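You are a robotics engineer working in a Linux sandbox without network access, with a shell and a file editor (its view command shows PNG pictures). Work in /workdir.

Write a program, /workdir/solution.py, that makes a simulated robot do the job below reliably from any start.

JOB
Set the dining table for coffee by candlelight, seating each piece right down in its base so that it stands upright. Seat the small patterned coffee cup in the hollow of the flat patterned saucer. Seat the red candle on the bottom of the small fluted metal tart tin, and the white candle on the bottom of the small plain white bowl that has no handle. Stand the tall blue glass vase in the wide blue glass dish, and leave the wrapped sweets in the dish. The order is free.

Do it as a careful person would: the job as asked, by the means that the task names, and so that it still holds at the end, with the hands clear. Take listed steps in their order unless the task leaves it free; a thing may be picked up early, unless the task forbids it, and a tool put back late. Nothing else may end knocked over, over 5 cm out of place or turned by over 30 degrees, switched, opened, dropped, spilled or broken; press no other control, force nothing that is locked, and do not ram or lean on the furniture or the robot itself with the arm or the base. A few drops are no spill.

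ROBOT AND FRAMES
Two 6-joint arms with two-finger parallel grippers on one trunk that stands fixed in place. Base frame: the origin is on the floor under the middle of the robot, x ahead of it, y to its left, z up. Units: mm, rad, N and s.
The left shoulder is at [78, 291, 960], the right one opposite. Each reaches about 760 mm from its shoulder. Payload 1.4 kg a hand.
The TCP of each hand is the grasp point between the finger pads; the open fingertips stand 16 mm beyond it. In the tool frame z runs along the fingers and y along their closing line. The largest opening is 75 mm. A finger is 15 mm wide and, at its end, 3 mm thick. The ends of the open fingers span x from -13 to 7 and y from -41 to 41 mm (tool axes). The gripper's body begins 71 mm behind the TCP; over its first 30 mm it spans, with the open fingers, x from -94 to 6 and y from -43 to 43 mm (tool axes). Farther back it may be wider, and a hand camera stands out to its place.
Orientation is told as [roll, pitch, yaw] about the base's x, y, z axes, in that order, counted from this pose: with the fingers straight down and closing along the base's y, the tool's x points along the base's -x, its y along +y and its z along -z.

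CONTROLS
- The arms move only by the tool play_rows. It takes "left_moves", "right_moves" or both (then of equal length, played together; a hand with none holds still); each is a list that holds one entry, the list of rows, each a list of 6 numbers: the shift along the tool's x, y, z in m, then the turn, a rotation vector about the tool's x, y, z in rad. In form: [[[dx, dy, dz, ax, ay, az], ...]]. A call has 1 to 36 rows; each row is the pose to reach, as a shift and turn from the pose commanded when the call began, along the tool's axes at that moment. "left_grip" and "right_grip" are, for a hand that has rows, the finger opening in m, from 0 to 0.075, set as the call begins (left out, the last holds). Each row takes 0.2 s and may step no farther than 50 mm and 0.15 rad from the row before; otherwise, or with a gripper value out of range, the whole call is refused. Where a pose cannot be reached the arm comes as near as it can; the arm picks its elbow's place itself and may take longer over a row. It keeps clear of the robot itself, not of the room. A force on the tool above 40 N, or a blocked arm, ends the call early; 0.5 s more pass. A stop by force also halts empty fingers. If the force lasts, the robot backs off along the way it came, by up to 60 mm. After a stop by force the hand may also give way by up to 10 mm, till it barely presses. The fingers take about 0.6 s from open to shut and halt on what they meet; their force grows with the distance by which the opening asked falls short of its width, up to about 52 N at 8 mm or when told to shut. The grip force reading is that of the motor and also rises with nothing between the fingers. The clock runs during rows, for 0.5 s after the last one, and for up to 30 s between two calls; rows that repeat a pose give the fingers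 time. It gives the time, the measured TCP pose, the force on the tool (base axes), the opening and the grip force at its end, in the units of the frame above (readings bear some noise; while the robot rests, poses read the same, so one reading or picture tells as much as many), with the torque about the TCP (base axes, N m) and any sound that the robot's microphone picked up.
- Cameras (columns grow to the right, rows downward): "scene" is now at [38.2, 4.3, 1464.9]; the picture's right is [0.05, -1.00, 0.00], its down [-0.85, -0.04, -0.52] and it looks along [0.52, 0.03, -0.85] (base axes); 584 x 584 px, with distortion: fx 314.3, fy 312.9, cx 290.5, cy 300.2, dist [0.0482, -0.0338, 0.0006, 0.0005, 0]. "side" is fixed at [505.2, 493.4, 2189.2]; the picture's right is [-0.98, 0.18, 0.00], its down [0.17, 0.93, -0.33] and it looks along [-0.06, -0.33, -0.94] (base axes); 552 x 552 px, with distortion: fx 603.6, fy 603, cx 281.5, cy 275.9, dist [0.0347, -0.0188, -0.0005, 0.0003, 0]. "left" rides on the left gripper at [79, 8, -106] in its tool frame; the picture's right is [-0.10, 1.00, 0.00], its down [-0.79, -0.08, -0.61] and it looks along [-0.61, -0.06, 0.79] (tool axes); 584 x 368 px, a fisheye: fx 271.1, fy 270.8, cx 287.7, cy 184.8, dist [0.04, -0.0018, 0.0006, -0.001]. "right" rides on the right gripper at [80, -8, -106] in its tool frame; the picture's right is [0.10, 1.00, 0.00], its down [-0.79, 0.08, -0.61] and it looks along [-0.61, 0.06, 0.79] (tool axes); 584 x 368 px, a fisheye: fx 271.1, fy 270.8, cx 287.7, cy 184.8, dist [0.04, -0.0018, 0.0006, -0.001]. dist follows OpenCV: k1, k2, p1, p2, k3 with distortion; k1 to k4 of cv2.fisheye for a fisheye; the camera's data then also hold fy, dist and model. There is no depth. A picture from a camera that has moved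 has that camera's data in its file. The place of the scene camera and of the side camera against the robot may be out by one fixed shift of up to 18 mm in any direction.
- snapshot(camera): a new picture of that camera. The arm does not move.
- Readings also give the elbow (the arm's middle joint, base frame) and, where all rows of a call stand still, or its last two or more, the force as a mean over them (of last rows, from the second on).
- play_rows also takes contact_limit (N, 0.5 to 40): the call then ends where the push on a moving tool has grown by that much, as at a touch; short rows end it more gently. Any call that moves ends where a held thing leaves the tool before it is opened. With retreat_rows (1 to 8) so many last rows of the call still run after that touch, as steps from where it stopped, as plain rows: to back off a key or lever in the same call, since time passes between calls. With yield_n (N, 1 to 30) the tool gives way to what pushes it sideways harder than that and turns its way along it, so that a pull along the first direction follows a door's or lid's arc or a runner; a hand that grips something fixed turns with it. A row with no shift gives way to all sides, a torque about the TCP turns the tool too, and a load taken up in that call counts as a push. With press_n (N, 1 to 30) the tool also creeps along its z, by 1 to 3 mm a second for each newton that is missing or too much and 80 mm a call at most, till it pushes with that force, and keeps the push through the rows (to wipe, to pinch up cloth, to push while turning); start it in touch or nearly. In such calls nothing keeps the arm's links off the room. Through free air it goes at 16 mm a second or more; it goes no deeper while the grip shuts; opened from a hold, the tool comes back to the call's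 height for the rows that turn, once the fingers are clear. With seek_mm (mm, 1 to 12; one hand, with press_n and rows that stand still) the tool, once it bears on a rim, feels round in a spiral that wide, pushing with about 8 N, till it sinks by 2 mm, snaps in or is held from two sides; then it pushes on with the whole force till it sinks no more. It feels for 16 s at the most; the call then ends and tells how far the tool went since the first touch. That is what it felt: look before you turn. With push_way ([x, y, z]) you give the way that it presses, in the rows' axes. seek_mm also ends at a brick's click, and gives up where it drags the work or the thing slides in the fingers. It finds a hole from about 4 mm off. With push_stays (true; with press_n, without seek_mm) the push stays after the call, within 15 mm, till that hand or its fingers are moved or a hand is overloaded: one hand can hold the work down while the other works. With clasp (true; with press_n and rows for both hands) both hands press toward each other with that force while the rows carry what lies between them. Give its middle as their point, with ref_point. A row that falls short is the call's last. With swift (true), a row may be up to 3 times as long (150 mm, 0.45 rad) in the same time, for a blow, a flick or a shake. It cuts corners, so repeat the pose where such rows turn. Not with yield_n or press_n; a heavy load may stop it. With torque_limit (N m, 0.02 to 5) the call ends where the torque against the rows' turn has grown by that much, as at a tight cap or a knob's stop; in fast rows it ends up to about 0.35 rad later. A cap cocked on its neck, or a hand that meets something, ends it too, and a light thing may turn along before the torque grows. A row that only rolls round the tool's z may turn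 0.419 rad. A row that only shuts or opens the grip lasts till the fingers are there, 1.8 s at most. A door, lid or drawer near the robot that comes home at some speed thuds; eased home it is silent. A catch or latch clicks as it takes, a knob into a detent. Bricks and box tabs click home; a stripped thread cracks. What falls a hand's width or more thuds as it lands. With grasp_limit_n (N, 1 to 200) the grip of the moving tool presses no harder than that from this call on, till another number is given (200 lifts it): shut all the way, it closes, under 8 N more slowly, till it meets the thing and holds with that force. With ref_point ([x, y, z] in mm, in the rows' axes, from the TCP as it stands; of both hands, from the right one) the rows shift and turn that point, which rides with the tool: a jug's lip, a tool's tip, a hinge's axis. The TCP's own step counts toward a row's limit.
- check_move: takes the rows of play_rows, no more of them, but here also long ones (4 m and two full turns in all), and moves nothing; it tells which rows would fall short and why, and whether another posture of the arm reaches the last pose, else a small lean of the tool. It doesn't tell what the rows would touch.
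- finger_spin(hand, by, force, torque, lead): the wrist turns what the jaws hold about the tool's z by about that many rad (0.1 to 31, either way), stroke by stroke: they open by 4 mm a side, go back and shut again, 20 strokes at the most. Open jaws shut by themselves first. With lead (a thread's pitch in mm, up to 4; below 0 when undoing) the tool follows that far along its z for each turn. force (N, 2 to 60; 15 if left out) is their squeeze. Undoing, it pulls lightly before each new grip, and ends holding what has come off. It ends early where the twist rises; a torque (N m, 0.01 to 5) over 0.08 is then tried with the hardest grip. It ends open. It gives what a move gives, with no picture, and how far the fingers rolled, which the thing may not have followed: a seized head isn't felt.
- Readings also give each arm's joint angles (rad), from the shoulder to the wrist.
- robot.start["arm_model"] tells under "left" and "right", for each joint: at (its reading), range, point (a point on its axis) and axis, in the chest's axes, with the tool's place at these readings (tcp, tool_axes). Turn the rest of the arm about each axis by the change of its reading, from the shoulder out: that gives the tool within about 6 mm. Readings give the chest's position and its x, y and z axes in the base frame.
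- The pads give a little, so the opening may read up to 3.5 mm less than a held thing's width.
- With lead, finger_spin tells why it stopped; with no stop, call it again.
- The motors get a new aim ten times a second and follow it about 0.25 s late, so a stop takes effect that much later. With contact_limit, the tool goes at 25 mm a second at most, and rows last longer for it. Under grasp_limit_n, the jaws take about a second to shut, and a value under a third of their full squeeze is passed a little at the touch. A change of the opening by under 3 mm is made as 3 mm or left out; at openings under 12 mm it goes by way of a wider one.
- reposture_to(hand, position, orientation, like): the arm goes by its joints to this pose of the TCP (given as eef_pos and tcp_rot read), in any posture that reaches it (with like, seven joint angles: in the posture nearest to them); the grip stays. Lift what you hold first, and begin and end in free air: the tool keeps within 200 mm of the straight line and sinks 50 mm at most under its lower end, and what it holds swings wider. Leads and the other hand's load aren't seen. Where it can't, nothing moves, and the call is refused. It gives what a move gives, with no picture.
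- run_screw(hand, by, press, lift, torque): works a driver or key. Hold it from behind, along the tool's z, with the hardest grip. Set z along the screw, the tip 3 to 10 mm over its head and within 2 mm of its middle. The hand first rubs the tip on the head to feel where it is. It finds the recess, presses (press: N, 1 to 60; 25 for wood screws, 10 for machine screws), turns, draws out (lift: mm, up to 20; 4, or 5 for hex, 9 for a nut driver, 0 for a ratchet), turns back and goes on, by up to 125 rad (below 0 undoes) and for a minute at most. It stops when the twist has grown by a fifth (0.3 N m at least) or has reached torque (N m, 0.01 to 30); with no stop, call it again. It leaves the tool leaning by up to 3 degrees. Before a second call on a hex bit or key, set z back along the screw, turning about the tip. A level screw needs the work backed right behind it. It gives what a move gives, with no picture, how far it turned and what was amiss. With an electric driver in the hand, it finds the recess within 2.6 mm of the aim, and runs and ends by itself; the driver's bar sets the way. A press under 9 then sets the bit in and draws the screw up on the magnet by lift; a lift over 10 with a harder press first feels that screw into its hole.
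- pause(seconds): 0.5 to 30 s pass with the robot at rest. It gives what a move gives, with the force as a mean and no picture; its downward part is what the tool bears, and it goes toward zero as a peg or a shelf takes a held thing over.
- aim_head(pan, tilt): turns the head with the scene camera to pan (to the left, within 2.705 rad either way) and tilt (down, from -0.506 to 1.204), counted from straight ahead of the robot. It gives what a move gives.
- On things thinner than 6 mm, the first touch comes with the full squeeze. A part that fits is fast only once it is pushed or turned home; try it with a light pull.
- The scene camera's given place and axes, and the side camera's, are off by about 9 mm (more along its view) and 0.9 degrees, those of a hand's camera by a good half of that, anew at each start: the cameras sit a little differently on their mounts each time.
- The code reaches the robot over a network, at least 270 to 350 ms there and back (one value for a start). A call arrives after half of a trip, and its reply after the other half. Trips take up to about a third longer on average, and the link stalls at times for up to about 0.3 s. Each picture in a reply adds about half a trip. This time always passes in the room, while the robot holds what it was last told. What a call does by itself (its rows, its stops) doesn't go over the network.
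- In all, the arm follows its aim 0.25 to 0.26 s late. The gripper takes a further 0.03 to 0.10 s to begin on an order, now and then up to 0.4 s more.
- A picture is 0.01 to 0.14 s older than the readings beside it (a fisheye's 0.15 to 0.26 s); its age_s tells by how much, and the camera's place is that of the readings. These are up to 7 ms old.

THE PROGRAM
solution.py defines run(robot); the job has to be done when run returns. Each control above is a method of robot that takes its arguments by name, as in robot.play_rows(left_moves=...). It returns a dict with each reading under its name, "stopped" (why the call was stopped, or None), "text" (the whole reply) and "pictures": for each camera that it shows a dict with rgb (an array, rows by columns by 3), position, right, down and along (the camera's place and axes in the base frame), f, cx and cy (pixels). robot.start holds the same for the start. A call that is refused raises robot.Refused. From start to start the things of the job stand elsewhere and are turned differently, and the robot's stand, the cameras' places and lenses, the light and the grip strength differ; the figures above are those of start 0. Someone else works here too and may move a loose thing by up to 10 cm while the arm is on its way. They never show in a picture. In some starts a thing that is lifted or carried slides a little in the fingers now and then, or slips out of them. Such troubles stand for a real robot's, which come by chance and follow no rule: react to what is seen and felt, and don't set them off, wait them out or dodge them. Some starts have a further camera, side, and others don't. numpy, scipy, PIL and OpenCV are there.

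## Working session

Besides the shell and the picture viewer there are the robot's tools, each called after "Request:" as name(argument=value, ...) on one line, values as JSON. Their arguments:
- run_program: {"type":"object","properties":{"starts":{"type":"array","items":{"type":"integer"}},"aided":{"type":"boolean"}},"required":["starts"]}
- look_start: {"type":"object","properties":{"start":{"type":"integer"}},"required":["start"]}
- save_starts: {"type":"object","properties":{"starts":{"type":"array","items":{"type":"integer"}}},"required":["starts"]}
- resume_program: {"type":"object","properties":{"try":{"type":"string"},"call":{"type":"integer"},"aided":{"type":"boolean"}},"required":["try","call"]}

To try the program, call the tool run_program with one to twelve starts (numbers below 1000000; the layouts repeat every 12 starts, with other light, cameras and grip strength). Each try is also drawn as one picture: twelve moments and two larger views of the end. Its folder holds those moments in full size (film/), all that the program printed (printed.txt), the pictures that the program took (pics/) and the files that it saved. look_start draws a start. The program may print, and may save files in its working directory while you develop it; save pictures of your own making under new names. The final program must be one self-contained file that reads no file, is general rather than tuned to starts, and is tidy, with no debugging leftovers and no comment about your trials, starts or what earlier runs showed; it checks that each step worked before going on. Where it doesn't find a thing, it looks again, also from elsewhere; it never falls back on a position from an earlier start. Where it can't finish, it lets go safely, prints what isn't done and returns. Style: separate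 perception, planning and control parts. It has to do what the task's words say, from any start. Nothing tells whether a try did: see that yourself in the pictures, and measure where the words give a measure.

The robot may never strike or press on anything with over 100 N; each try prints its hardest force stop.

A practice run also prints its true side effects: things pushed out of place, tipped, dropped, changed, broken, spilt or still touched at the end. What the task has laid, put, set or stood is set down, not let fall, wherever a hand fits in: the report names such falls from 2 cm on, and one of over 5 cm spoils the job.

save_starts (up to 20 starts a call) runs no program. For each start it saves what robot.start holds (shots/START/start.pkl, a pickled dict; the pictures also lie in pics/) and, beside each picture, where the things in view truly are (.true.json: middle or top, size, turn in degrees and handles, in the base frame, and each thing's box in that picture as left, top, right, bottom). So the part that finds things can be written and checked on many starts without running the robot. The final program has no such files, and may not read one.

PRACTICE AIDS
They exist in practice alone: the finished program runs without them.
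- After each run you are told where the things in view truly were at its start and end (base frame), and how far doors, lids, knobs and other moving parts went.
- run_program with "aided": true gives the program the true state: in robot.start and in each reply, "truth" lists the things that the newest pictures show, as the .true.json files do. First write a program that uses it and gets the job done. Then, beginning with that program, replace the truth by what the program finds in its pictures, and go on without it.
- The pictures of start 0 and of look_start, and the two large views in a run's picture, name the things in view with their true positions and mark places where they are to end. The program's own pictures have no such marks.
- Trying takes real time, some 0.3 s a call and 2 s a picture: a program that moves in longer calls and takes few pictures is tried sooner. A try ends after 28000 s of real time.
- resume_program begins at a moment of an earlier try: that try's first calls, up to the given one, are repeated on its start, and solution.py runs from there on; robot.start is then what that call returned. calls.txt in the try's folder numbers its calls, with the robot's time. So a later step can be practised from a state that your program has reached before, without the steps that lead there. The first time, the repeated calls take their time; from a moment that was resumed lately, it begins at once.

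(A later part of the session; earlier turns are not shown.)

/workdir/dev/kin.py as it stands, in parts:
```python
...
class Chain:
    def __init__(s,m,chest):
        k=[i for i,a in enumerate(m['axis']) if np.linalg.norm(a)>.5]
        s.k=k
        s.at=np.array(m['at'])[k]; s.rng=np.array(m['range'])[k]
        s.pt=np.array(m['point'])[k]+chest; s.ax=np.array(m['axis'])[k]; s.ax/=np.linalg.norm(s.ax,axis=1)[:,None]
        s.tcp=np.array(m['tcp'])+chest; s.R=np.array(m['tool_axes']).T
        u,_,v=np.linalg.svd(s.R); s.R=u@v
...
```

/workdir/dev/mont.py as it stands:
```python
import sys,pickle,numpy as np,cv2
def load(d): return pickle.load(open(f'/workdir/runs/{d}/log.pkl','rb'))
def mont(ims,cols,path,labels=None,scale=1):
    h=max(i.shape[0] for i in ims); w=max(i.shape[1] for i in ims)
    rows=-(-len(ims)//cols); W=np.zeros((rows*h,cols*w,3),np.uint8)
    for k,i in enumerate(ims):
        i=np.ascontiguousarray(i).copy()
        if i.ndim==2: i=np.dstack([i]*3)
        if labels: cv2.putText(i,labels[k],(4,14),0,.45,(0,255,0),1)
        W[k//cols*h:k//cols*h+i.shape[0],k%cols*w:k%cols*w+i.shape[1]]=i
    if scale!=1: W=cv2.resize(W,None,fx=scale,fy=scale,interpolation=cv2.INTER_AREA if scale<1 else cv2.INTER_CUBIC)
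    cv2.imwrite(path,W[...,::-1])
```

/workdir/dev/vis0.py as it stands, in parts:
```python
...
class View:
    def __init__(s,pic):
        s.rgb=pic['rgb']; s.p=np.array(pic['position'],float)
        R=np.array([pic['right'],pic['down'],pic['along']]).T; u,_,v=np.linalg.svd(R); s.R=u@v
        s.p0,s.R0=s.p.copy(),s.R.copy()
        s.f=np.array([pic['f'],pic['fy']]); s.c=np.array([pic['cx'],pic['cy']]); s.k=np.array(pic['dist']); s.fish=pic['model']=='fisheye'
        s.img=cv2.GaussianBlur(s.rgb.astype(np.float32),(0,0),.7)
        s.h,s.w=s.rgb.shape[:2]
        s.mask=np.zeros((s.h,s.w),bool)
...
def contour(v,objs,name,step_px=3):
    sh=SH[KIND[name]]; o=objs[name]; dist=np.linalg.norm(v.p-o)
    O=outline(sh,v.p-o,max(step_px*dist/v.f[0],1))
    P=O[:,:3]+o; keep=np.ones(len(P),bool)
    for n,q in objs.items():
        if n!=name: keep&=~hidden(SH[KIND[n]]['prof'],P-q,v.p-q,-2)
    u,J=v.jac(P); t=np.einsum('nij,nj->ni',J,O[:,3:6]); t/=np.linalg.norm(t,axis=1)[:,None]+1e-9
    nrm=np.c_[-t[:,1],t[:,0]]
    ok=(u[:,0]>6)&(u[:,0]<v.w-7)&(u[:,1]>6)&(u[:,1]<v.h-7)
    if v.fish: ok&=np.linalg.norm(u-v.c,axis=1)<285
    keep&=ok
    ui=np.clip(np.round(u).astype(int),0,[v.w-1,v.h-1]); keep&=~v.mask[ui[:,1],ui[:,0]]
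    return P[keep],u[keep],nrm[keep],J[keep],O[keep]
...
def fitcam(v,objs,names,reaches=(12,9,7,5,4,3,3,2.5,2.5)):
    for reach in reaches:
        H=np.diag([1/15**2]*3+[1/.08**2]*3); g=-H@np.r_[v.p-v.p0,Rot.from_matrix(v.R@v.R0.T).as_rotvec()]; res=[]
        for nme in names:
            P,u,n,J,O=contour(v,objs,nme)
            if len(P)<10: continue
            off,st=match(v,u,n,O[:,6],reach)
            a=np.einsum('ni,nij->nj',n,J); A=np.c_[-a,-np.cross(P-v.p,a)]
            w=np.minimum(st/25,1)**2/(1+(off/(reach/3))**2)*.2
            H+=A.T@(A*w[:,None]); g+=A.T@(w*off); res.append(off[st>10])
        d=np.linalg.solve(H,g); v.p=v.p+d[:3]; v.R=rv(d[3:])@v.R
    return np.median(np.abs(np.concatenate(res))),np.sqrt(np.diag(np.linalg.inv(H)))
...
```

View /workdir/view/m.png

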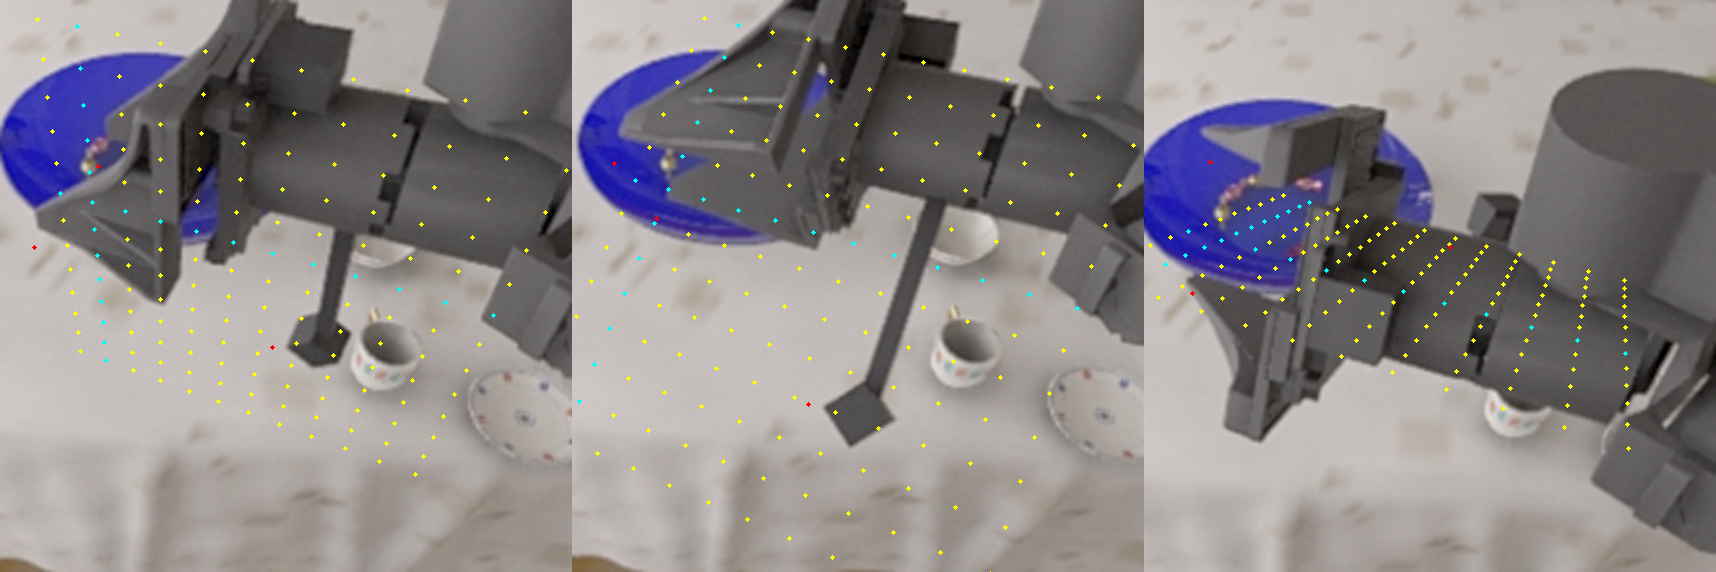

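```bash
mkdir -p /workdir/src; cd /workdir/src; cat > a_head.py <<'E'
"""Set the table for coffee: cup on saucer, candles in tin and bowl, vase in dish.

Perception   fits the outlines of the known things to the pictures, and from all these
             sightings works out both where the things are and how far the arms and the
             cameras lie from where they are read.
Planning     picks a hand, a slant of the tool and routes that are in reach and clear.
Control      plays joint paths as rows and makes up for the friction of the joints.
Job          carries each piece to its base, checks every step, and tries again if need be.

Lengths are in mm and angles in rad, in the base frame unless said otherwise.
"""
from dataclasses import dataclass, field
from functools import cached_property, lru_cache

import cv2
import numpy as np
from scipy import ndimage
from scipy.spatial.transform import Rotation

TABLE = 816.0
UP = np.array([0.0, 0.0, 1.0])
FINGERS_DOWN = np.diag([-1.0, 1.0, -1.0])
SIDES = {"left": 1, "right": -1}
WIDE_OPEN = 75.0


class Trouble(Exception):
    """A step did not work out; the job takes stock and tries again."""


# ======================================================================================
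# Geometry
# ======================================================================================

def turn(vector):
    return Rotation.from_rotvec(vector).as_matrix()


def turn_of(matrix):
    return Rotation.from_matrix(matrix).as_rotvec()


def unit(v):
    return v / (np.linalg.norm(v, axis=-1, keepdims=True) + 1e-12)


def skew(v):
    return np.array([[0, -v[2], v[1]], [v[2], 0, -v[0]], [-v[1], v[0], 0]])


def orthonormal(matrix):
    u, _, v = np.linalg.svd(np.array(matrix, float))
    return u @ v


def angle_between(a, b):
    return float(np.arctan2(np.linalg.norm(np.cross(a, b)), np.dot(a, b)))


def turn_onto(a, b):
    """The least rotation that takes the direction a to b."""
    return turn(unit(np.cross(a, b)) * angle_between(a, b))


def heading(angle):
    return np.stack([np.cos(angle), np.sin(angle), np.zeros_like(angle)], -1)


def azimuth(v):
    return float(np.arctan2(v[1], v[0]))


def gap(a, b):
    """Distance between two places as seen from above."""
    return float(np.hypot(a[0] - b[0], a[1] - b[1]))


def tool_frame(yaw, slant):
    """Tool axes with a level closing line; the fingers slant from straight down toward yaw."""
    return turn([0, 0, yaw]) @ turn([0, -slant, 0]) @ FINGERS_DOWN


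class Chain:
    """Kinematics of one arm; the methods take any number of postures at once."""

    def __init__(self, model, chest, chest_axes):
        self.joints = [i for i, axis in enumerate(model["axis"]) if np.any(axis)]
        axes = orthonormal(chest_axes)
        self.rest = np.array(model["at"])[self.joints]
        self.limits = np.array(model["range"])[self.joints]
        self.points = np.array(model["point"])[self.joints] @ axes + chest
        self.axes = unit(np.array(model["axis"])[self.joints] @ axes)
        self.tcp = np.array(model["tcp"]) @ axes + chest
        self.frame = orthonormal((np.array(model["tool_axes"]) @ axes).T)
        self.pivot = self.points[0]
        self._cross = [skew(axis) for axis in self.axes]

    def forward(self, q):
        """TCP, tool axes, and a point and the direction of each joint's axis."""
        q = np.asarray(q, float)
        frame = np.broadcast_to(np.eye(3), q.shape[:-1] + (3, 3))
        shift = np.zeros(q.shape[:-1] + (3,))
        points, axes = [], []
        for i, cross in enumerate(self._cross):
            point = frame @ self.points[i] + shift
            points.append(point)
            axes.append(frame @ self.axes[i])
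            angle = (q[..., i] - self.rest[i])[..., None, None]
            frame = frame @ (np.eye(3) + np.sin(angle) * cross + (1 - np.cos(angle)) * cross @ cross)
            shift = point - frame @ self.points[i]
        return frame @ self.tcp + shift, frame @ self.frame, np.stack(points, -2), np.stack(axes, -2)

    def inverse(self, tcp, frame, seed=None):
        """Joint angles for tool poses, elbow up, and whether each pose was met."""
        tcp, frame = np.asarray(tcp, float), np.asarray(frame, float)
        if seed is None:
            way = tcp - self.pivot
            q = np.broadcast_to([0, 0.7, 1.3, 0.6, np.pi / 2, 0], tcp.shape[:-1] + (6,)).copy()
            q[..., 0] = np.arctan2(way[..., 1], way[..., 0]) * self.axes[0, 2]
        else:
            q = np.broadcast_to(seed, tcp.shape[:-1] + (6,)).copy()
        lever = 200.0
        for _ in range(30):
            at, now, points, axes = self.forward(q)
            twist = turn_of((frame @ np.swapaxes(now, -1, -2)).reshape(-1, 3, 3)).reshape(at.shape)
            error = np.concatenate([tcp - at, lever * twist], -1)
            miss = np.linalg.norm(error, axis=-1)
            if np.all(miss < 0.02):
                break
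            rates = np.concatenate([np.cross(axes, at[..., None, :] - points), lever * axes], -1)
            normal = rates @ np.swapaxes(rates, -1, -2) + 20 * np.eye(6)
            step = np.linalg.solve(normal, rates @ error[..., None])[..., 0]
            step *= np.minimum(1, 0.4 / (np.abs(step).max(-1, keepdims=True) + 1e-9))
            q = np.clip(q + step, self.limits[:, 0], self.limits[:, 1])
        return q, miss < 0.3


# ======================================================================================
# The things of the job
# ======================================================================================

@dataclass(frozen=True)
class Shape:
    """A round thing, given as (height, radius) pairs from its foot."""
    profile: tuple              # the outside
    lip: tuple                  # the edge that shows where the rim is seen against the thing itself
    line: tuple = None          # a thin dark ring painted on top
    seat: float = None          # of a base: the height of its inner bottom

    @property
    def height(self):
        return self.profile[-1][0]

    @property
    def radius(self):
        return max(r for _, r in self.profile)


CANDLE = Shape(((0, 19.6), (44.2, 19.8)), lip=(44.8, 18.9))
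SHAPES = {
    "red candle": CANDLE,
    "white candle": CANDLE,
    "cup": Shape(((0, 17.8), (6, 21.8), (14, 25.6), (30, 27.1), (54.3, 27.6)), lip=(54.6, 26.6)),
    "vase": Shape(((0, 34.4), (18, 54.4), (45, 62.6), (70, 59.9), (100, 43.3), (128, 22), (160, 20.2),
                   (195, 23.3), (215, 31.2), (229, 39.3)), lip=(229, 39.5)),
    "tin": Shape(((0, 24), (26, 39)), lip=(26.5, 39.2), seat=4),
    "bowl": Shape(((0, 19.1), (9.2, 30.1), (19.6, 37.5), (35.7, 43.3)), lip=(35.6, 43.2), seat=9),
    "saucer": Shape(((0, 27.5), (13.8, 51.7)), lip=(14, 51.8), line=(14.4, 48.7), seat=6),
    "dish": Shape(((0, 79), (56.5, 177.4)), lip=(57.6, 176.5), seat=6),
}
BASE_OF = {"vase": "dish", "red candle": "tin", "white candle": "bowl", "cup": "saucer"}
CUP_HANDLE = ((43, 29), (41, 38), (39, 47), (31, 45), (23, 43), (21, 35), (19, 28))     # (height, radius)


@dataclass
class Pose:
    """Where a thing's foot is and which way its axis points."""
    foot: np.ndarray
    axis: np.ndarray = field(default_factory=UP.copy)

    @property
    def frame(self):
        return turn_onto(UP, self.axis)

    @property
    def lean(self):
        return angle_between(self.axis, UP)

    def at(self, height):
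        return self.foot + height * self.axis

    def carried(self, origin, frame):
        return Pose(origin + frame @ self.foot, frame @ self.axis)

    def within(self, origin, frame):
        return Pose((self.foot - origin) @ frame, self.axis @ frame)
E
cat > b_vision.py <<'E'


# ======================================================================================
# Perception: outlines in one picture
# ======================================================================================

DIRECTIONS = 12                 # edge directions told apart in a search
FINGER_EDGE = np.array([        # outline of a finger in tool axes, y counted from its pad
    [-46.5, 1.9, -31.8], [-17.6, 0.1, 1.0], [-4.7, 0, 15.6], [5.9, 0, 15.5], [6.7, 2.5, 15.2],
    [6.5, 7.4, -11.7], [6.8, 12.6, -24.8], [6.9, 22.3, -48.6], [10.3, 20.8, -56.1]])


class Picture:
    """An image with its lens, the best known pose of its camera, and what hides parts of it."""

    def __init__(self, data):
        self.image = cv2.GaussianBlur(data["rgb"].astype(np.float32), (0, 0), 0.7)
        self.size = np.array(self.image.shape[1::-1])
        self.eye = np.array(data["position"], float)
        self.frame = orthonormal(np.array([data["right"], data["down"], data["along"]]).T)
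        self.focal = np.array([data["f"], data.get("fy", data["f"])])
        self.centre = np.array([data["cx"], data["cy"]])
        self.dist = np.array(data.get("dist", np.zeros(5)), float)
        self.fisheye = data.get("model") == "fisheye"
        self.blocked = np.zeros(self.image.shape[:2], np.uint8)
        if self.fisheye:
            rows, columns = np.indices(self.blocked.shape)
            self.blocked[np.hypot(columns - self.centre[0], rows - self.centre[1]) > 1.05 * self.focal[0]] = 1

    def project(self, points):
        x, y, z = np.moveaxis((points - self.eye) @ self.frame, -1, 0)
        k = self.dist
        if self.fisheye:
            r = np.hypot(x, y) + 1e-9
            t = np.arctan2(r, z)
            t2 = np.minimum(t * t, 4)
            scale = t * (1 + t2 * (k[0] + t2 * (k[1] + t2 * (k[2] + t2 * k[3])))) / r
            return np.stack([x * scale, y * scale], -1) * self.focal + self.centre
        z = np.maximum(z, 1.0)
        x, y = x / z, y / z
        r2 = np.minimum(x * x + y * y, 2.2)
        scale = 1 + r2 * (k[0] + r2 * (k[1] + r2 * k[4]))
        return np.stack([x * scale + 2 * k[2] * x * y + k[3] * (r2 + 2 * x * x),
                         y * scale + 2 * k[3] * x * y + k[2] * (r2 + 2 * y * y)], -1) * self.focal + self.centre

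    def project_with_rates(self, points):
        pixels = self.project(points + np.vstack([np.zeros(3), 0.01 * np.eye(3)])[:, None])
        return pixels[0], np.moveaxis(pixels[1:] - pixels[0], 0, -1) / 0.01

    def ray(self, pixel):
        lens = np.array([[self.focal[0], 0, self.centre[0]], [0, self.focal[1], self.centre[1]], [0, 0, 1]])
        undistort = cv2.fisheye.undistortPoints if self.fisheye else cv2.undistortPoints
        x, y = undistort(np.array(pixel, float).reshape(1, 1, 2), lens, self.dist)[0, 0]
        return self.frame @ unit(np.array([x, y, 1]))

    def mm_per_pixel(self, point):
        return np.linalg.norm(point - self.eye) / self.focal[0]

    def sample(self, pixels):
        grid = np.atleast_2d(pixels[..., 0]).astype(np.float32), np.atleast_2d(pixels[..., 1]).astype(np.float32)
        colours = cv2.remap(self.image, *grid, cv2.INTER_LINEAR, borderMode=cv2.BORDER_REPLICATE)
        return colours.reshape(pixels.shape[:-1] + (3,))

    def shows(self, pixels):
        inside = np.all((pixels > 4) & (pixels < self.size - 5), -1)
        index = np.clip(np.round(pixels), 0, self.size - 1).astype(int)
        return inside & (self.blocked[index[..., 1], index[..., 0]] == 0)

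    def block(self, points, margin):
        """Leave out the part of the image that the hull of these points covers."""
        pixels = np.round(np.clip(self.project(np.asarray(points, float)), -3000, 3000)).astype(np.int32)
        hull = cv2.convexHull(pixels)
        cv2.fillConvexPoly(self.blocked, hull, 1)
        cv2.polylines(self.blocked, [hull], True, 1, 2 * margin + 1)

    @cached_property
    def cloth(self):
        """Colour of the tablecloth."""
        x, y = np.meshgrid(np.arange(400, 1100, 15.0), np.arange(-650, 650, 15.0))
        pixels = self.project(np.stack([x, y, np.full_like(x, TABLE)], -1).reshape(-1, 3))
        colours = self.sample(pixels)[self.shows(pixels)]
        colours = colours[(colours.min(1) > 0.7 * colours.max(1)) & (colours.min(1) > 70) & (colours.max(1) < 250)]
        return np.median(colours, 0) if len(colours) > 20 else np.full(3, 180.0)

    @cached_property
    def _gradients(self):
        smooth = cv2.GaussianBlur(self.image, (0, 0), 0.6)
        gx, gy = cv2.Sobel(smooth, -1, 1, 0) / 8, cv2.Sobel(smooth, -1, 0, 1) / 8
        return (gx * gx).sum(2), (gx * gy).sum(2), (gy * gy).sum(2)

    @cached_property
    def grain(self):
        """Size of the gradients that the image noise makes."""
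        xx, _, yy = self._gradients
        return float(np.sqrt(np.percentile((xx + yy)[(self.blocked == 0) & (self.image.max(2) < 245)], 30)))

    @cached_property
    def edges(self):
        """For each direction, how surely each pixel lies on an edge with that normal (0 to 1)."""
        xx, xy, yy = self._gradients
        power = xx + yy + 1e-6
        strength = power / (power + (2.5 + 1.5 * self.grain) ** 2)
        maps = []
        for angle in np.arange(DIRECTIONS) * np.pi / DIRECTIONS:
            c, s = np.cos(angle), np.sin(angle)
            agreement = (xx * c * c + 2 * xy * c * s + yy * s * s) / power
            maps.append(cv2.GaussianBlur((strength * agreement ** 4).astype(np.float32), (0, 0), 1.0))
        return np.array(maps) * (self.blocked == 0)


def hidden_by(shape, points, eye, margin):
    """Which points the shape hides from the eye, all in the shape's own frame."""
    z, r = np.array(shape.profile).T
    ways = eye - points
    lengths = np.linalg.norm(ways, axis=1, keepdims=True)
    ways = ways / lengths
    span = np.hypot(r.max(), z[-1] / 2) + abs(margin)
    nearest = ((UP * z[-1] / 2 - points) * ways).sum(1, keepdims=True)
    probes = points[:, None] + ways[:, None] * np.clip(nearest + np.linspace(-span, span, 40), 0, lengths)[..., None]

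    def inside(p):
        return ((p[..., 2] > -margin) & (p[..., 2] < z[-1] + margin)
                & (np.hypot(p[..., 0], p[..., 1]) < np.interp(p[..., 2], z, r) + margin))

    hidden = inside(probes).any(1)
    if shape.seat is not None and margin > 0:
        exits = points + ways * ((z[-1] - points[:, 2]) / np.maximum(ways[:, 2], 1e-3))[:, None]
        hidden &= ~(inside(points) & (np.hypot(exits[:, 0], exits[:, 1]) < r[-1] - 2 * margin))
    return hidden


def contour(shape, eye, step):
    """Points, tangents and a painted-line flag along the edges that show from the eye (own frame)."""
    z, r = np.array(shape.profile).T
    facing = azimuth(eye)
    slopes = np.diff(r) / np.diff(z)
    grazing = np.arccos(np.clip((r[:-1] + slopes * (eye[2] - z[:-1])) / max(np.hypot(*eye[:2]), 1e-6), -1, 1))
    bounds = np.r_[np.pi * (eye[2] < 0), grazing, np.pi * (eye[2] > z[-1])]

    def arc(height, radius, start, end, painted=0):
        count = int(round(abs(end - start) * radius / step))
        off = start + (end - start) * (np.arange(count) + 0.5) / max(count, 1)
        angles = facing + np.r_[off, -off]
        return np.c_[radius * heading(angles) + height * UP, heading(angles + np.pi / 2), np.full(2 * count, painted)]

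    def flank(i, angle):
        start, end = r[i] * heading(angle) + z[i] * UP, r[i + 1] * heading(angle) + z[i + 1] * UP
        count = max(1, int(round(np.linalg.norm(end - start) / step)))
        share = (np.arange(count)[:, None] + 0.5) / count
        return np.c_[start + share * (end - start), np.tile(unit(end - start), (count, 1)), np.zeros(count)]

    convex = np.r_[True, np.diff(slopes) < 0, True]
    parts = [arc(z[i], r[i], bounds[i], bounds[i + 1]) for i in np.flatnonzero(convex)]
    parts += [flank(i, facing + sign * a) for i, a in enumerate(grazing) if 0 < a < np.pi for sign in (1, -1)]
    rows = np.vstack(parts)
    rows = rows[~hidden_by(shape, rows[:, :3], eye, -0.6)]
    if eye[2] > z[-1]:
        rows = np.vstack([rows, arc(*shape.lip, 0, grazing[-1])])
        if shape.line:
            rows = np.vstack([rows, arc(*shape.line, 0, np.pi, 1)])
    return rows[:, :3], rows[:, 3:6], rows[:, 6] > 0


def unhidden(picture, points, others):
    seen = np.ones(len(points), bool)
    for name, pose in others.items():
        frame = pose.frame
        seen &= ~hidden_by(SHAPES[name], (points - pose.foot) @ frame, (picture.eye - pose.foot) @ frame, 2.0)
    return seen


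class Outline:
    """The edge points of a thing at a pose that are in view, and how they move with it."""

    def __init__(self, picture, name, pose, others):
        shape, frame = SHAPES[name], pose.frame
        step = max(2.5 * picture.mm_per_pixel(pose.at(shape.height / 2)), shape.radius / 25)
        local, tangents, painted = contour(shape, (picture.eye - pose.foot) @ frame, step)
        points = local @ frame.T + pose.foot
        pixels, rates = picture.project_with_rates(points)
        seen = picture.shows(pixels)
        seen[seen] = unhidden(picture, points[seen], others)
        along = unit(np.einsum("nij,nj->ni", rates, tangents @ frame.T))
        self.whole = pixels
        self.share = seen.mean() if len(seen) else 0.0
        self.points, self.pixels, self.painted = points[seen], pixels[seen], painted[seen]
        self.normals = np.c_[-along[:, 1], along[:, 0]][seen]
        self.rates = np.einsum("ni,nij->nj", self.normals, rates[seen])
        self.radial = (unit(local * [1, 1, 0]) @ frame.T)[seen]

    def __len__(self):
        return len(self.points)

    def match_map(self, picture, reach):
        """The mean edge evidence along the outline for each shift of up to reach pixels."""
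        bins = np.round(np.arctan2(self.normals[:, 1], self.normals[:, 0]) / np.pi * DIRECTIONS).astype(int)
        total = np.zeros((2 * reach + 1, 2 * reach + 1), np.float32)
        for k, (x, y) in zip(bins % DIRECTIONS, np.round(self.pixels).astype(int)):
            left, top = max(x - reach, 0), max(y - reach, 0)
            patch = picture.edges[k, top:y + reach + 1, left:x + reach + 1]
            left, top = left - x + reach, top - y + reach
            total[top:top + patch.shape[0], left:left + patch.shape[1]] += patch
        return total / max(len(self), 1)


def cross_sections(picture, pixels, normals, offsets):
    """Colours across edge points, at the given offsets along their normals."""
    along = np.c_[normals[:, 1], -normals[:, 0]]
    line = pixels[:, None] + normals[:, None] * offsets[:, None]
    return sum(picture.sample(line + k * along[:, None]) for k in (-1, 0, 1)) / 3


def best_peaks(response, offsets, reach):
    """For each row the offset and the height of its strongest peak, near ones preferred."""
    peak = np.zeros(response.shape, bool)
    peak[:, 1:-1] = (response[:, 1:-1] >= response[:, 2:]) & (response[:, 1:-1] >= response[:, :-2])
    merit = peak * np.sqrt(response) * np.exp(-0.5 * (offsets / (0.8 * reach)) ** 2)
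    rows, i = np.arange(len(response)), np.clip(merit.argmax(1), 1, len(offsets) - 2)
    before, top, after = response[rows, i - 1], response[rows, i], response[rows, i + 1]
    between = np.clip(0.5 * (before - after) / np.minimum(before - 2 * top + after, -1e-6), -0.5, 0.5)
    return offsets[i] + between * (offsets[1] - offsets[0]), top * peak[rows, i]


def nearest_edges(picture, outline, reach):
    """How far along its normal each outline point finds an edge, and how much that edge counts."""
    offsets = np.arange(-reach - 2, reach + 2.01, 0.5)
    colours = cross_sections(picture, outline.pixels, outline.normals, offsets)
    step = np.linalg.norm(colours[:, 5:-3] - colours[:, 3:-5], axis=2)
    red = colours[..., 0]
    trough = np.maximum((red[:, 8:] + red[:, :-8]) / 2 - red[:, 4:-4], 0)
    shift, strength = best_peaks(np.where(outline.painted[:, None], trough, step), offsets[4:-4], reach)
    return shift, np.minimum(strength / (10 + 3 * picture.grain), 1) ** 2


@dataclass
class Fit:
    """A thing fitted to a picture: normal equations are for a shift of its middle and a turn about it."""
    pose: Pose
    score: float
    share: float
    normal: np.ndarray
    pull: np.ndarray


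def fit_outline(picture, name, guess, others, spread, start=None, reaches=(5, 4, 3, 2.5, 2.5)):
    """Fit a thing's pose near a guess whose 6 x 6 covariance is spread; None if too little shows."""
    middle = SHAPES[name].height / 2
    pose, swell = start or guess, 0.0
    prior = np.zeros((7, 7))
    prior[:6, :6] = np.linalg.inv(spread)
    swell_prior = 1 / (0.3 + 0.2 * picture.mm_per_pixel(guess.foot)) ** 2
    for reach in reaches:
        outline = Outline(picture, name, pose, others)
        if len(outline) < 12:
            return None
        widening = (outline.rates * outline.radial).sum(1)
        shift, weight = nearest_edges(picture, outline, reach)
        miss = shift - swell * widening
        agreement = weight / (1 + (miss / (reach / 2.5)) ** 2)
        trust = agreement * min(1.0, 40 / len(outline))
        rates = np.c_[outline.rates, np.cross(outline.points - pose.at(middle), outline.rates), widening]
        normal, pull = rates.T @ (rates * trust[:, None]), rates.T @ (trust * shift)
        normal[6, 6] += swell_prior
        off = np.r_[pose.at(middle) - guess.at(middle), np.cross(guess.axis, pose.axis), 0]
        step = np.linalg.solve(normal + prior, pull - prior @ off)
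        axis = turn(step[3:6]) @ pose.axis
        pose, swell = Pose(pose.at(middle) + step[:3] - middle * axis, axis), step[6]
    coupling = normal[:6, 6] / normal[6, 6]
    normal, pull = normal[:6, :6] - np.outer(coupling, normal[6, :6]), pull[:6] - coupling * pull[6]
    outline = Outline(picture, name, pose, others)
    score = float(outline.match_map(picture, 1).max())
    return Fit(pose, score, outline.share, normal, pull - normal @ step[:6])


def spread_of(across, height, lean):
    return np.diag(np.square([across, across, height, lean, lean, lean]))


def shifted_pose(picture, name, pose, shift):
    """The pose at the same height whose middle shows shifted by so many pixels; None above the horizon."""
    middle = pose.at(SHAPES[name].height / 2)
    way = picture.ray(picture.project(middle) + shift)
    distance = np.linalg.norm(middle - picture.eye)
    level = (middle[2] - picture.eye[2]) / way[2] if abs(way[2]) > 1e-6 else distance
    return Pose(pose.foot + picture.eye + way * np.clip(level, 0.9 * distance, 1.1 * distance) - middle, pose.axis)


def peak_shifts(scores, count):
    """The best few local maxima of a square map, as (score, shift from its middle)."""
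    rows, columns = np.nonzero(scores == ndimage.maximum_filter(scores, 5))
    order = np.argsort(-scores[rows, columns])[:count]
    return [(scores[rows[i], columns[i]], np.array([columns[i], rows[i]]) - len(scores) // 2) for i in order]


def track(picture, name, guess, others, spread, reach=12):
    """Fit a thing that should show within reach pixels of where the guess puts it."""
    outline = Outline(picture, name, guess, others)
    if len(outline) < 12 or outline.share < 0.25:
        return None
    scores = outline.match_map(picture, reach)
    off = np.arange(-reach, reach + 1) / reach
    _, shift = peak_shifts(scores * (1 - 0.1 * (off[:, None] ** 2 + off ** 2)), 1)[0]
    return fit_outline(picture, name, guess, others, spread, shifted_pose(picture, name, guess, shift))


def colour_shares(picture, name, pose, others):
    """The shares of each kind of colour within a thing's outline, and in a band around it."""
    hull = cv2.convexHull(np.round(Outline(picture, name, pose, {}).whole).astype(np.int32))
    inside = np.zeros(picture.blocked.shape, np.uint8)
    cv2.fillConvexPoly(inside, hull, 1)
    band = int(np.clip(8 / picture.mm_per_pixel(pose.foot), 3, 10))
    around = cv2.dilate(inside, np.ones((2 * band + 3,) * 2, np.uint8)) - cv2.dilate(inside, np.ones((3, 3), np.uint8))
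    inside = cv2.erode(inside, np.ones((3, 3), np.uint8))
    free = (picture.blocked == 0).astype(np.uint8)
    for other, where in others.items():
        if SHAPES[other].seat is None and gap(where.foot, picture.eye) < gap(pose.foot, picture.eye) + 15:
            cover = np.round(Outline(picture, other, where, {}).whole).astype(np.int32)
            cv2.fillConvexPoly(free, cv2.convexHull(cover), 0)
    within, beside = (picture.image[(region & free) > 0] / picture.cloth for region in (inside, around))
    if len(within) < 10 or len(beside) < 10:
        return None
    light = np.clip(np.percentile(beside.min(1), 70), 0.6, 1.5)

    def shares(colours):
        red, green, blue = (colours / light).T + 0.02
        top, low = np.max([red, green, blue], 0), np.min([red, green, blue], 0)
        kinds = {"blue": (blue > 1.25 * red) & (blue > 1.25 * green),
                 "red": (red > 1.6 * green) & (red > 1.5 * blue) & (red > 0.35),
                 "cream": (blue < 0.93 * red) & (blue > 0.7 * red) & (green > 0.88 * red) & (red > 0.75),
                 "dark": (top < 0.68) & (low > 0.7 * top),
                 "pale": (top >= 0.68) & (low > 0.8 * top),
                 "painted": (blue > 1.1 * red) | (red > 1.2 * green) | (green > 1.12 * red)}
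        return {kind: float(mask.mean()) for kind, mask in kinds.items()}

    return shares(within), shares(beside)


LOOKS = {
    "vase": lambda own, near: own["blue"] > 0.55 and near["blue"] < 0.8,
    "dish": lambda own, near: own["blue"] > 0.45 and near["blue"] < 0.3,
    "red candle": lambda own, near: own["red"] > 0.55 and near["red"] < 0.3,
    "white candle": lambda own, near: own["cream"] > 0.5 and own["painted"] < 0.1,
    "cup": lambda own, near: own["dark"] > 0.15 and own["blue"] < 0.15 and 0.02 < own["painted"] < 0.45,
    "tin": lambda own, near: own["dark"] > 0.3 and own["painted"] < 0.08 and near["dark"] < 0.6,
    "saucer": lambda own, near: own["pale"] > 0.55 and 0.02 < own["painted"] < 0.4,
    "bowl": lambda own, near: own["pale"] > 0.4 and own["painted"] < 0.2 and own["cream"] < 0.6,
}


def looks_like(picture, name, pose, others):
    shares = colour_shares(picture, name, pose, others)
    return shares is not None and LOOKS[name](*shares)


def overlaps(name, pose, others):
    """Whether a thing at this pose would stand in another, its own piece or base aside."""
    for other, where in others.items():
        if BASE_OF.get(name) != other and BASE_OF.get(other) != name and where.foot[2] < TABLE + 15:
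            if gap(pose.foot, where.foot) < 0.75 * (SHAPES[name].radius + SHAPES[other].radius):
                return True
    return False


def search(picture, name, template, others, middle, extent, spread):
    """Fits of a thing that lies like the template within extent of middle; the best come first."""
    height = SHAPES[name].height / 2
    tile = 0.16 * np.linalg.norm(np.r_[middle[:2], TABLE] - picture.eye)
    leads = []
    for dx in np.arange(-np.ceil(extent[0] / tile), np.ceil(extent[0] / tile) + 1) * tile:
        for dy in np.arange(-np.ceil(extent[1] / tile), np.ceil(extent[1] / tile) + 1) * tile:
            pose = Pose(np.array([middle[0] + dx, middle[1] + dy, template.foot[2]]), template.axis)
            if gap(pose.foot, picture.eye) < 40 + SHAPES[name].radius and picture.eye[2] < TABLE + 300:
                continue
            outline = Outline(picture, name, pose, {})
            if outline.share < 0.3 or len(outline) < 12:
                continue
            reach = int(np.clip(0.6 * tile / picture.mm_per_pixel(pose.at(height)), 8, 45))
            for score, shift in peak_shifts(outline.match_map(picture, reach) * outline.share ** 0.5, 3):
                leads.append((score, shifted_pose(picture, name, pose, shift)))
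    tried, fits = [], []
    for _, pose in sorted(leads, key=lambda lead: -lead[0])[:150]:
        if any(gap(pose.foot, foot) < 10 for foot in tried) or overlaps(name, pose, others):
            continue
        tried.append(pose.foot)
        if len(tried) < 60 and looks_like(picture, name, pose, others):
            fit = fit_outline(picture, name, pose, others, spread)
            if fit and fit.share > 0.45 and looks_like(picture, name, fit.pose, others):
                fits.append(fit)
            if len(fits) == 4:
                break
    return sorted(fits, key=lambda fit: -fit.score)


def handle_evidence(picture, pose, angles):
    """For each direction, how much the picture speaks for the cup's golden handle lying that way."""
    heights, radii = np.array(CUP_HANDLE).T
    local = heading(angles)[:, None] * radii[:, None] + UP * heights[:, None]
    points = (local @ pose.frame.T + pose.foot).reshape(-1, 3)
    pixels = picture.project(points)
    seen = picture.shows(pixels) & unhidden(picture, points, {"cup": pose})
    red, green, blue = (picture.sample(pixels) / picture.cloth).T + 0.02
    golden = np.clip(((red + green) / 2 - blue) / red / 0.3, 0, 1) * (green > 0.6 * red) * (green < 1.05 * red)
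    return (seen * (golden - 0.3)).reshape(len(angles), -1).mean(1)


def finger_points(opening):
    """Points along both fingers' outlines, their tangents, and which finger each is on (tool axes)."""
    points, tangents, signs = [], [], []
    for sign in (1, -1):
        corners = (FINGER_EDGE + [0, opening / 2, 0]) * [1, sign, 1]
        for start, end in zip(corners, corners[1:]):
            count = max(3, int(np.linalg.norm(end - start) / 3))
            points += [start + (end - start) * (i + 0.5) / count for i in range(count)]
            tangents += [end - start] * count
            signs += [sign] * count
    return np.array(points), np.array(tangents), np.array(signs)


def fit_fingers(picture, opening):
    """Correct the pose of a hand camera, given in tool axes, by the dark fingers; tells how well they fit."""
    points, tangents, signs = finger_points(opening)
    eye, frame = picture.eye.copy(), picture.frame.copy()
    prior = np.diag(1 / np.square([6, 6, 6, 0.005, 0.005, 0.005]))
    for reach in (22, 18, 14, 10, 7, 5, 4, 3, 2.5, 2.5):
        pixels, rates = picture.project_with_rates(points)
        along = unit(np.einsum("nij,nj->ni", rates, tangents))
        inward = np.c_[-along[:, 1], along[:, 0]] * signs[:, None]
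        offsets = np.arange(-reach - 2, reach + 2.01, 0.5)
        grey = cross_sections(picture, pixels, inward, offsets).mean(2)
        darkening = np.maximum(grey[:, 3:-5] - grey[:, 5:-3], 0) * np.clip((135 - grey[:, 8:]) / 30, 0, 1)
        shift, strength = best_peaks(darkening, offsets[4:-4], reach)
        weight = np.minimum(strength / 25, 1) ** 2 / (1 + (shift / (reach / 3)) ** 2)
        across = np.einsum("ni,nij->nj", inward, rates)
        rows = -np.c_[across, np.cross(points - picture.eye, across)]
        off = np.r_[picture.eye - eye, turn_of(picture.frame @ frame.T)]
        step = np.linalg.solve(rows.T @ (rows * weight[:, None]) + prior, rows.T @ (weight * shift) - prior @ off)
        picture.eye, picture.frame = picture.eye + step[:3], turn(step[3:]) @ picture.frame
    near_tip = points[:, 2] > -15
    return min(weight[near_tip & (signs == sign)].mean() for sign in (1, -1))


def block_gripper(picture, tcp, frame, opening):
    """Mark what the hand itself covers in the picture of its own camera."""
    for sign in (1, -1):
        finger = (np.vstack([FINGER_EDGE, [[-80, 3, -60], [6, 25, -66], [6, 0, -60]]]) + [0, opening / 2, 0])
        finger = finger * [1, sign, 1]
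        picture.block(finger[1:6] @ frame.T + tcp, 3)
        picture.block(finger[[0, 1, 5, 6, 7, 8, 9, 10, 11]] @ frame.T + tcp, 4)
    body = [[x, y, z] for x, z in ((9, -55), (9, -80), (-20, -135), (-90, -55)) for y in np.linspace(-45, 45, 5)]
    picture.block(np.array(body) @ frame.T + tcp, 4)


def realign(picture, things):
    """Turn a hand camera that may be some degrees off so that the things fall on their edges."""
    frame, reach, best = picture.frame, 44, (-1.0, picture.frame)
    for roll in np.radians(np.arange(-7.5, 7.6, 1.5)):
        picture.frame = frame @ turn([0, 0, roll])
        total = np.zeros((2 * reach + 1, 2 * reach + 1))
        for name, pose in things.items():
            outline = Outline(picture, name, pose, {})
            if len(outline) >= 12:
                scores = outline.match_map(picture, reach)
                scores = 0.7 * ndimage.maximum_filter(scores, 9) + 0.3 * scores
                total += scores ** 2 * min(len(outline), 80) ** 0.5
        score, (dx, dy) = peak_shifts(total, 1)[0]
        if score > best[0]:
            best = score, picture.frame @ turn([dy / picture.focal[1], -dx / picture.focal[0], 0])
    picture.frame = best[1]
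E
cd ../dev; cat > lib.py <<'E'
import glob,pickle,json,sys,os
_src=''.join(open(f).read() for f in sorted(glob.glob('/workdir/src/[a-y]_*.py')))
open('/workdir/dev/sol.py','w').write(_src)
from sol import *
from mont import load,mont
np.set_printoptions(precision=1,suppress=True,linewidth=200)
NAMES={'tart tin':'tin','coffee cup':'cup','coffee saucer':'saucer','grounds cup':'bowl','blue glass dish':'dish','blue dish':'dish','blue glass vase':'vase'}
def parse_truth(things,o=None):
    o={} if o is None else o
    for x in things:
        nm=NAMES.get(x['name'])
        c=np.array(x.get('centre',x.get('top')),float)
        if x['name']=='votive candle': nm='red candle' if c[1]>60 else 'white candle'
        if nm is None: continue
        if nm=='cup': a=np.radians(x['yaw']); c[:2]-=10*np.array([np.cos(a),np.sin(a)]); o['_handle']=a
        o[nm]=np.r_[c[:2],x['foot_top_z'][0] if 'foot_top_z' in x else TABLE]
    return o
def shot_truth(s):
    o={}
    for f in glob.glob(f'/workdir/shots/{s}/pics/*.true.json'): parse_truth(json.load(open(f))['things'],o)
    return o
def overlay(pic,poses,scale=1,col=(0,255,0)):
    im=cv2.resize(np.clip(pic.image,0,255).astype(np.uint8),None,fx=scale,fy=scale,interpolation=cv2.INTER_CUBIC)
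    b=cv2.resize(pic.blocked,None,fx=scale,fy=scale,interpolation=cv2.INTER_NEAREST); im[(b-cv2.erode(b,np.ones((3,3),np.uint8)))>0]=(255,0,255)
    for n,p in poses.items():
        for x,y in np.round((Outline(pic,n,p,{k:v for k,v in poses.items() if k!=n}).pixels+.5)*scale-.5).astype(int): im[y:y+1+(scale>1),x:x+1+(scale>1)]=col
    return im
E
cat > t2.py <<'E'
from lib import *
import time
for s in range(0,20):
    d=pickle.load(open(f'../shots/{s}/start.pkl','rb')); T=shot_truth(s)
    pic=Picture(d['pictures']['scene']); t=time.time(); found={}; line=''
    for name in ('dish','vase','red candle','saucer','tin','cup','bowl','white candle'):
        fits=search(pic,name,Pose(np.array([0,0,TABLE])),found,np.array([640,0.]),(260,620),spread_of(15,6,.03))
        txt=' '.join('%.2f@%s'%(f.score,('%.0f'%gap(f.pose.foot,T[name])) if name in T else '%.0f,%.0f'%tuple(f.pose.foot[:2])) for i,f in enumerate(fits) if i==0 or (i<3 and gap(f.pose.foot,fits[0].pose.foot)>8))
        line+=f' | {name[:5]} {txt}'
        if fits and fits[0].score>.4: found[name]=fits[0].pose
    print(s,'g%.1f'%pic.grain,'%.0fs'%(time.time()-t),line)
E
python3 t2.py
```

```text
0 g1.0 2s  | dish 0.80@18 0.76@26 | vase 0.23@330 0.22@381 0.22@362 | red c 0.74@18 | sauce 0.54@17 | tin 0.56@446 0.54@438 0.47@719 | cup 0.27@600 | bowl 0.68@19 0.46@114 0.43@21 | white 0.55@20 0.37@32
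1 g0.7 2s  | dish 0.56@9 0.30@20 0.20@41 | vase 0.31@290 0.23@397 0.21@319 | red c  | sauce 0.52@14 0.26@556 | tin 0.63@5 0.56@724 0.48@1104 | cup 0.53@9 0.46@28 | bowl 0.65@11 0.49@41 0.48@181 | white 0.48@16 0.31@102
2 g0.9 2s  | dish 0.67@11 | vase 0.24@577 0.18@458 0.15@543 | red c  | sauce 0.53@12 0.36@687 | tin 0.54@697 0.50@474 0.38@483 | cup 0.60@10 0.41@321 0.30@760 | bowl 0.62@15 0.46@634 0.45@606 | white 0.49@17 0.41@527 0.28@816
3 g1.2 2s  | dish 0.71@29 | vase 0.22@344 0.20@460 0.20@352 | red c  | sauce 0.44@27 0.38@136 0.33@111 | tin 0.53@768 0.44@515 0.44@20 | cup 0.65@21 0.42@8 | bowl 0.61@30 0.47@19 0.43@18 | white 0.53@32 0.42@1354 0.31@836
4 g1.8 2s  | dish 0.64@23 | vase 0.27@354 0.19@507 0.18@490 | red c 0.70@27 | sauce 0.51@12 0.39@1099 0.31@389 | tin 0.50@705 0.45@890 0.44@106 | cup 0.39@372 0.32@860 0.30@239 | bowl 0.66@17 0.46@661 0.41@330 | white 0.44@1125 0.43@12 0.28@904
5 g1.3 2s  | dish 0.91@26 | vase 0.83@28 0.21@46 | red c  | sauce 0.52@26 0.36@303 | tin 0.65@32 0.55@27 0.52@747 | cup 0.63@25 0.35@645 0.28@982 | bowl 0.61@30 0.47@195 0.45@193 | white 0.51@30 0.36@479 0.31@1047
6 g1.3 2s  | dish 0.49@33 0.46@45 | vase 0.22@404 0.21@319 | red c  | sauce 0.25@509 | tin 0.62@45 0.62@28 0.50@526 | cup 0.67@25 | bowl 0.62@35 0.48@181 0.47@19 | white 0.54@34 0.33@884 0.32@912
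7 g1.2 2s  | dish 0.53@28 0.12@32 | vase 0.29@378 0.24@364 0.24@363 | red c 0.49@26 0.44@8 | sauce 0.51@11 0.44@2 0.32@914 | tin 0.56@724 0.55@25 0.50@447 | cup 0.65@12 0.30@505 | bowl 0.62@14 0.47@22 0.46@17 | white 0.45@11 0.32@221 0.30@796
8 g1.5 2s  | dish 0.67@23 0.36@48 | vase 0.31@411 0.19@447 0.17@529 | red c  | sauce 0.46@30 | tin 0.48@780 0.42@25 0.42@565 | cup 0.55@23 0.34@308 | bowl 0.63@25 0.47@493 0.44@581 | white 0.50@29 0.32@774 0.30@248
9 g1.5 2s  | dish 0.65@13 | vase 0.22@433 0.21@311 | red c 0.66@23 | sauce 0.48@6 0.45@11 0.37@155 | tin 0.51@742 0.51@493 0.44@489 | cup 0.63@8 0.46@22 0.36@540 | bowl 0.65@7 0.45@25 0.43@1022 | white 0.52@4 0.27@1043 0.26@314
10 g1.1 2s  | dish 0.51@4 0.49@14 | vase 0.23@364 0.23@355 0.21@438 | red c 0.47@8 | sauce 0.50@5 0.49@6 0.48@14 | tin 0.58@6 0.52@716 0.50@453 | cup 0.67@2 0.49@17 0.40@501 | bowl 0.64@6 0.47@23 0.42@168 | white 0.48@8 0.33@794 0.30@768
11 g0.9 2s  | dish 0.49@34 | vase 0.24@397 0.21@489 0.18@495 | red c 0.71@29 | sauce 0.51@35 0.48@22 | tin 0.60@28 0.55@28 0.54@489 | cup 0.69@32 0.43@546 0.35@764 | bowl 0.69@40 0.51@4 0.50@30 | white 0.51@39 0.34@249
12 g1.4 2s  | dish 0.59@7 0.45@13 0.37@27 | vase 0.30@412 0.24@394 0.24@392 | red c  | sauce 0.33@822 | tin 0.51@1 0.42@785 0.39@16 | cup  | bowl 0.45@588 0.41@298 0.40@572 | white 0.42@74 0.34@227 0.33@9
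13 g1.0 2s  | dish 0.52@18 0.50@28 0.31@28 | vase 0.28@305 0.24@307 0.24@277 | red c  | sauce 0.47@13 0.41@9 | tin 0.64@27 0.55@732 0.53@736 | cup 0.54@15 0.41@23 0.31@643 | bowl 0.67@16 0.50@29 0.47@193 | white 0.54@11 0.34@255 0.32@97
14 g1.3 2s  | dish 0.70@14 0.66@14 | vase 0.26@565 0.26@575 0.23@437 | red c  | sauce 0.49@3 0.40@14 0.39@13 | tin 0.54@695 0.52@481 0.43@25 | cup 0.58@9 0.34@709 0.33@288 | bowl 0.64@8 0.41@622 0.40@19 | white 0.47@6 0.34@773 0.32@751
15 g1.7 2s  | dish 0.90@23 | vase 0.82@27 0.27@219 0.25@216 | red c  | sauce 0.43@20 0.34@165 0.33@130 | tin 0.60@23 0.59@12 0.48@741 | cup 0.64@21 0.44@14 0.28@707 | bowl 0.60@26 0.43@194 0.40@10 | white 0.48@24 0.26@306 0.23@331
16 g0.9 3s  | dish 0.89@27 | vase 0.21@504 0.20@273 0.18@398 | red c 0.45@20 | sauce 0.52@32 0.37@672 | tin 0.61@339 0.56@707 0.51@14 | cup 0.44@677 0.38@695 0.37@586 | bowl 0.65@35 0.48@147 0.46@9 | white 0.55@37 0.36@248 0.36@235
17 g1.1 2s  | dish 0.60@6 0.33@26 | vase 0.33@286 0.21@393 | red c  | sauce 0.56@11 0.47@15 0.42@109 | tin 0.54@709 0.49@483 0.49@918 | cup 0.63@7 0.50@22 0.32@651 | bowl 0.62@10 0.47@635 0.46@54 | white 0.49@14 0.30@292
18 g1.0 2s  | dish 0.50@20 0.50@33 0.38@26 | vase 0.28@310 0.22@393 | red c  | sauce 0.47@15 | tin 0.62@29 0.53@13 0.53@514 | cup 0.63@14 0.33@721 0.31@522 | bowl 0.63@19 0.45@8 0.40@129 | white 0.52@13 0.32@156 0.29@368
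19 g1.0 2s  | dish 0.51@24 0.49@38 0.26@70 | vase 0.28@378 0.25@385 0.25@363 | red c 0.63@24 | sauce 0.53@15 0.47@15 0.47@147 | tin 0.58@738 0.56@457 0.54@449 | cup 0.69@17 0.36@500 | bowl 0.64@24 0.48@9 0.45@11 | white 0.53@19 0.30@297 0.28@783
```

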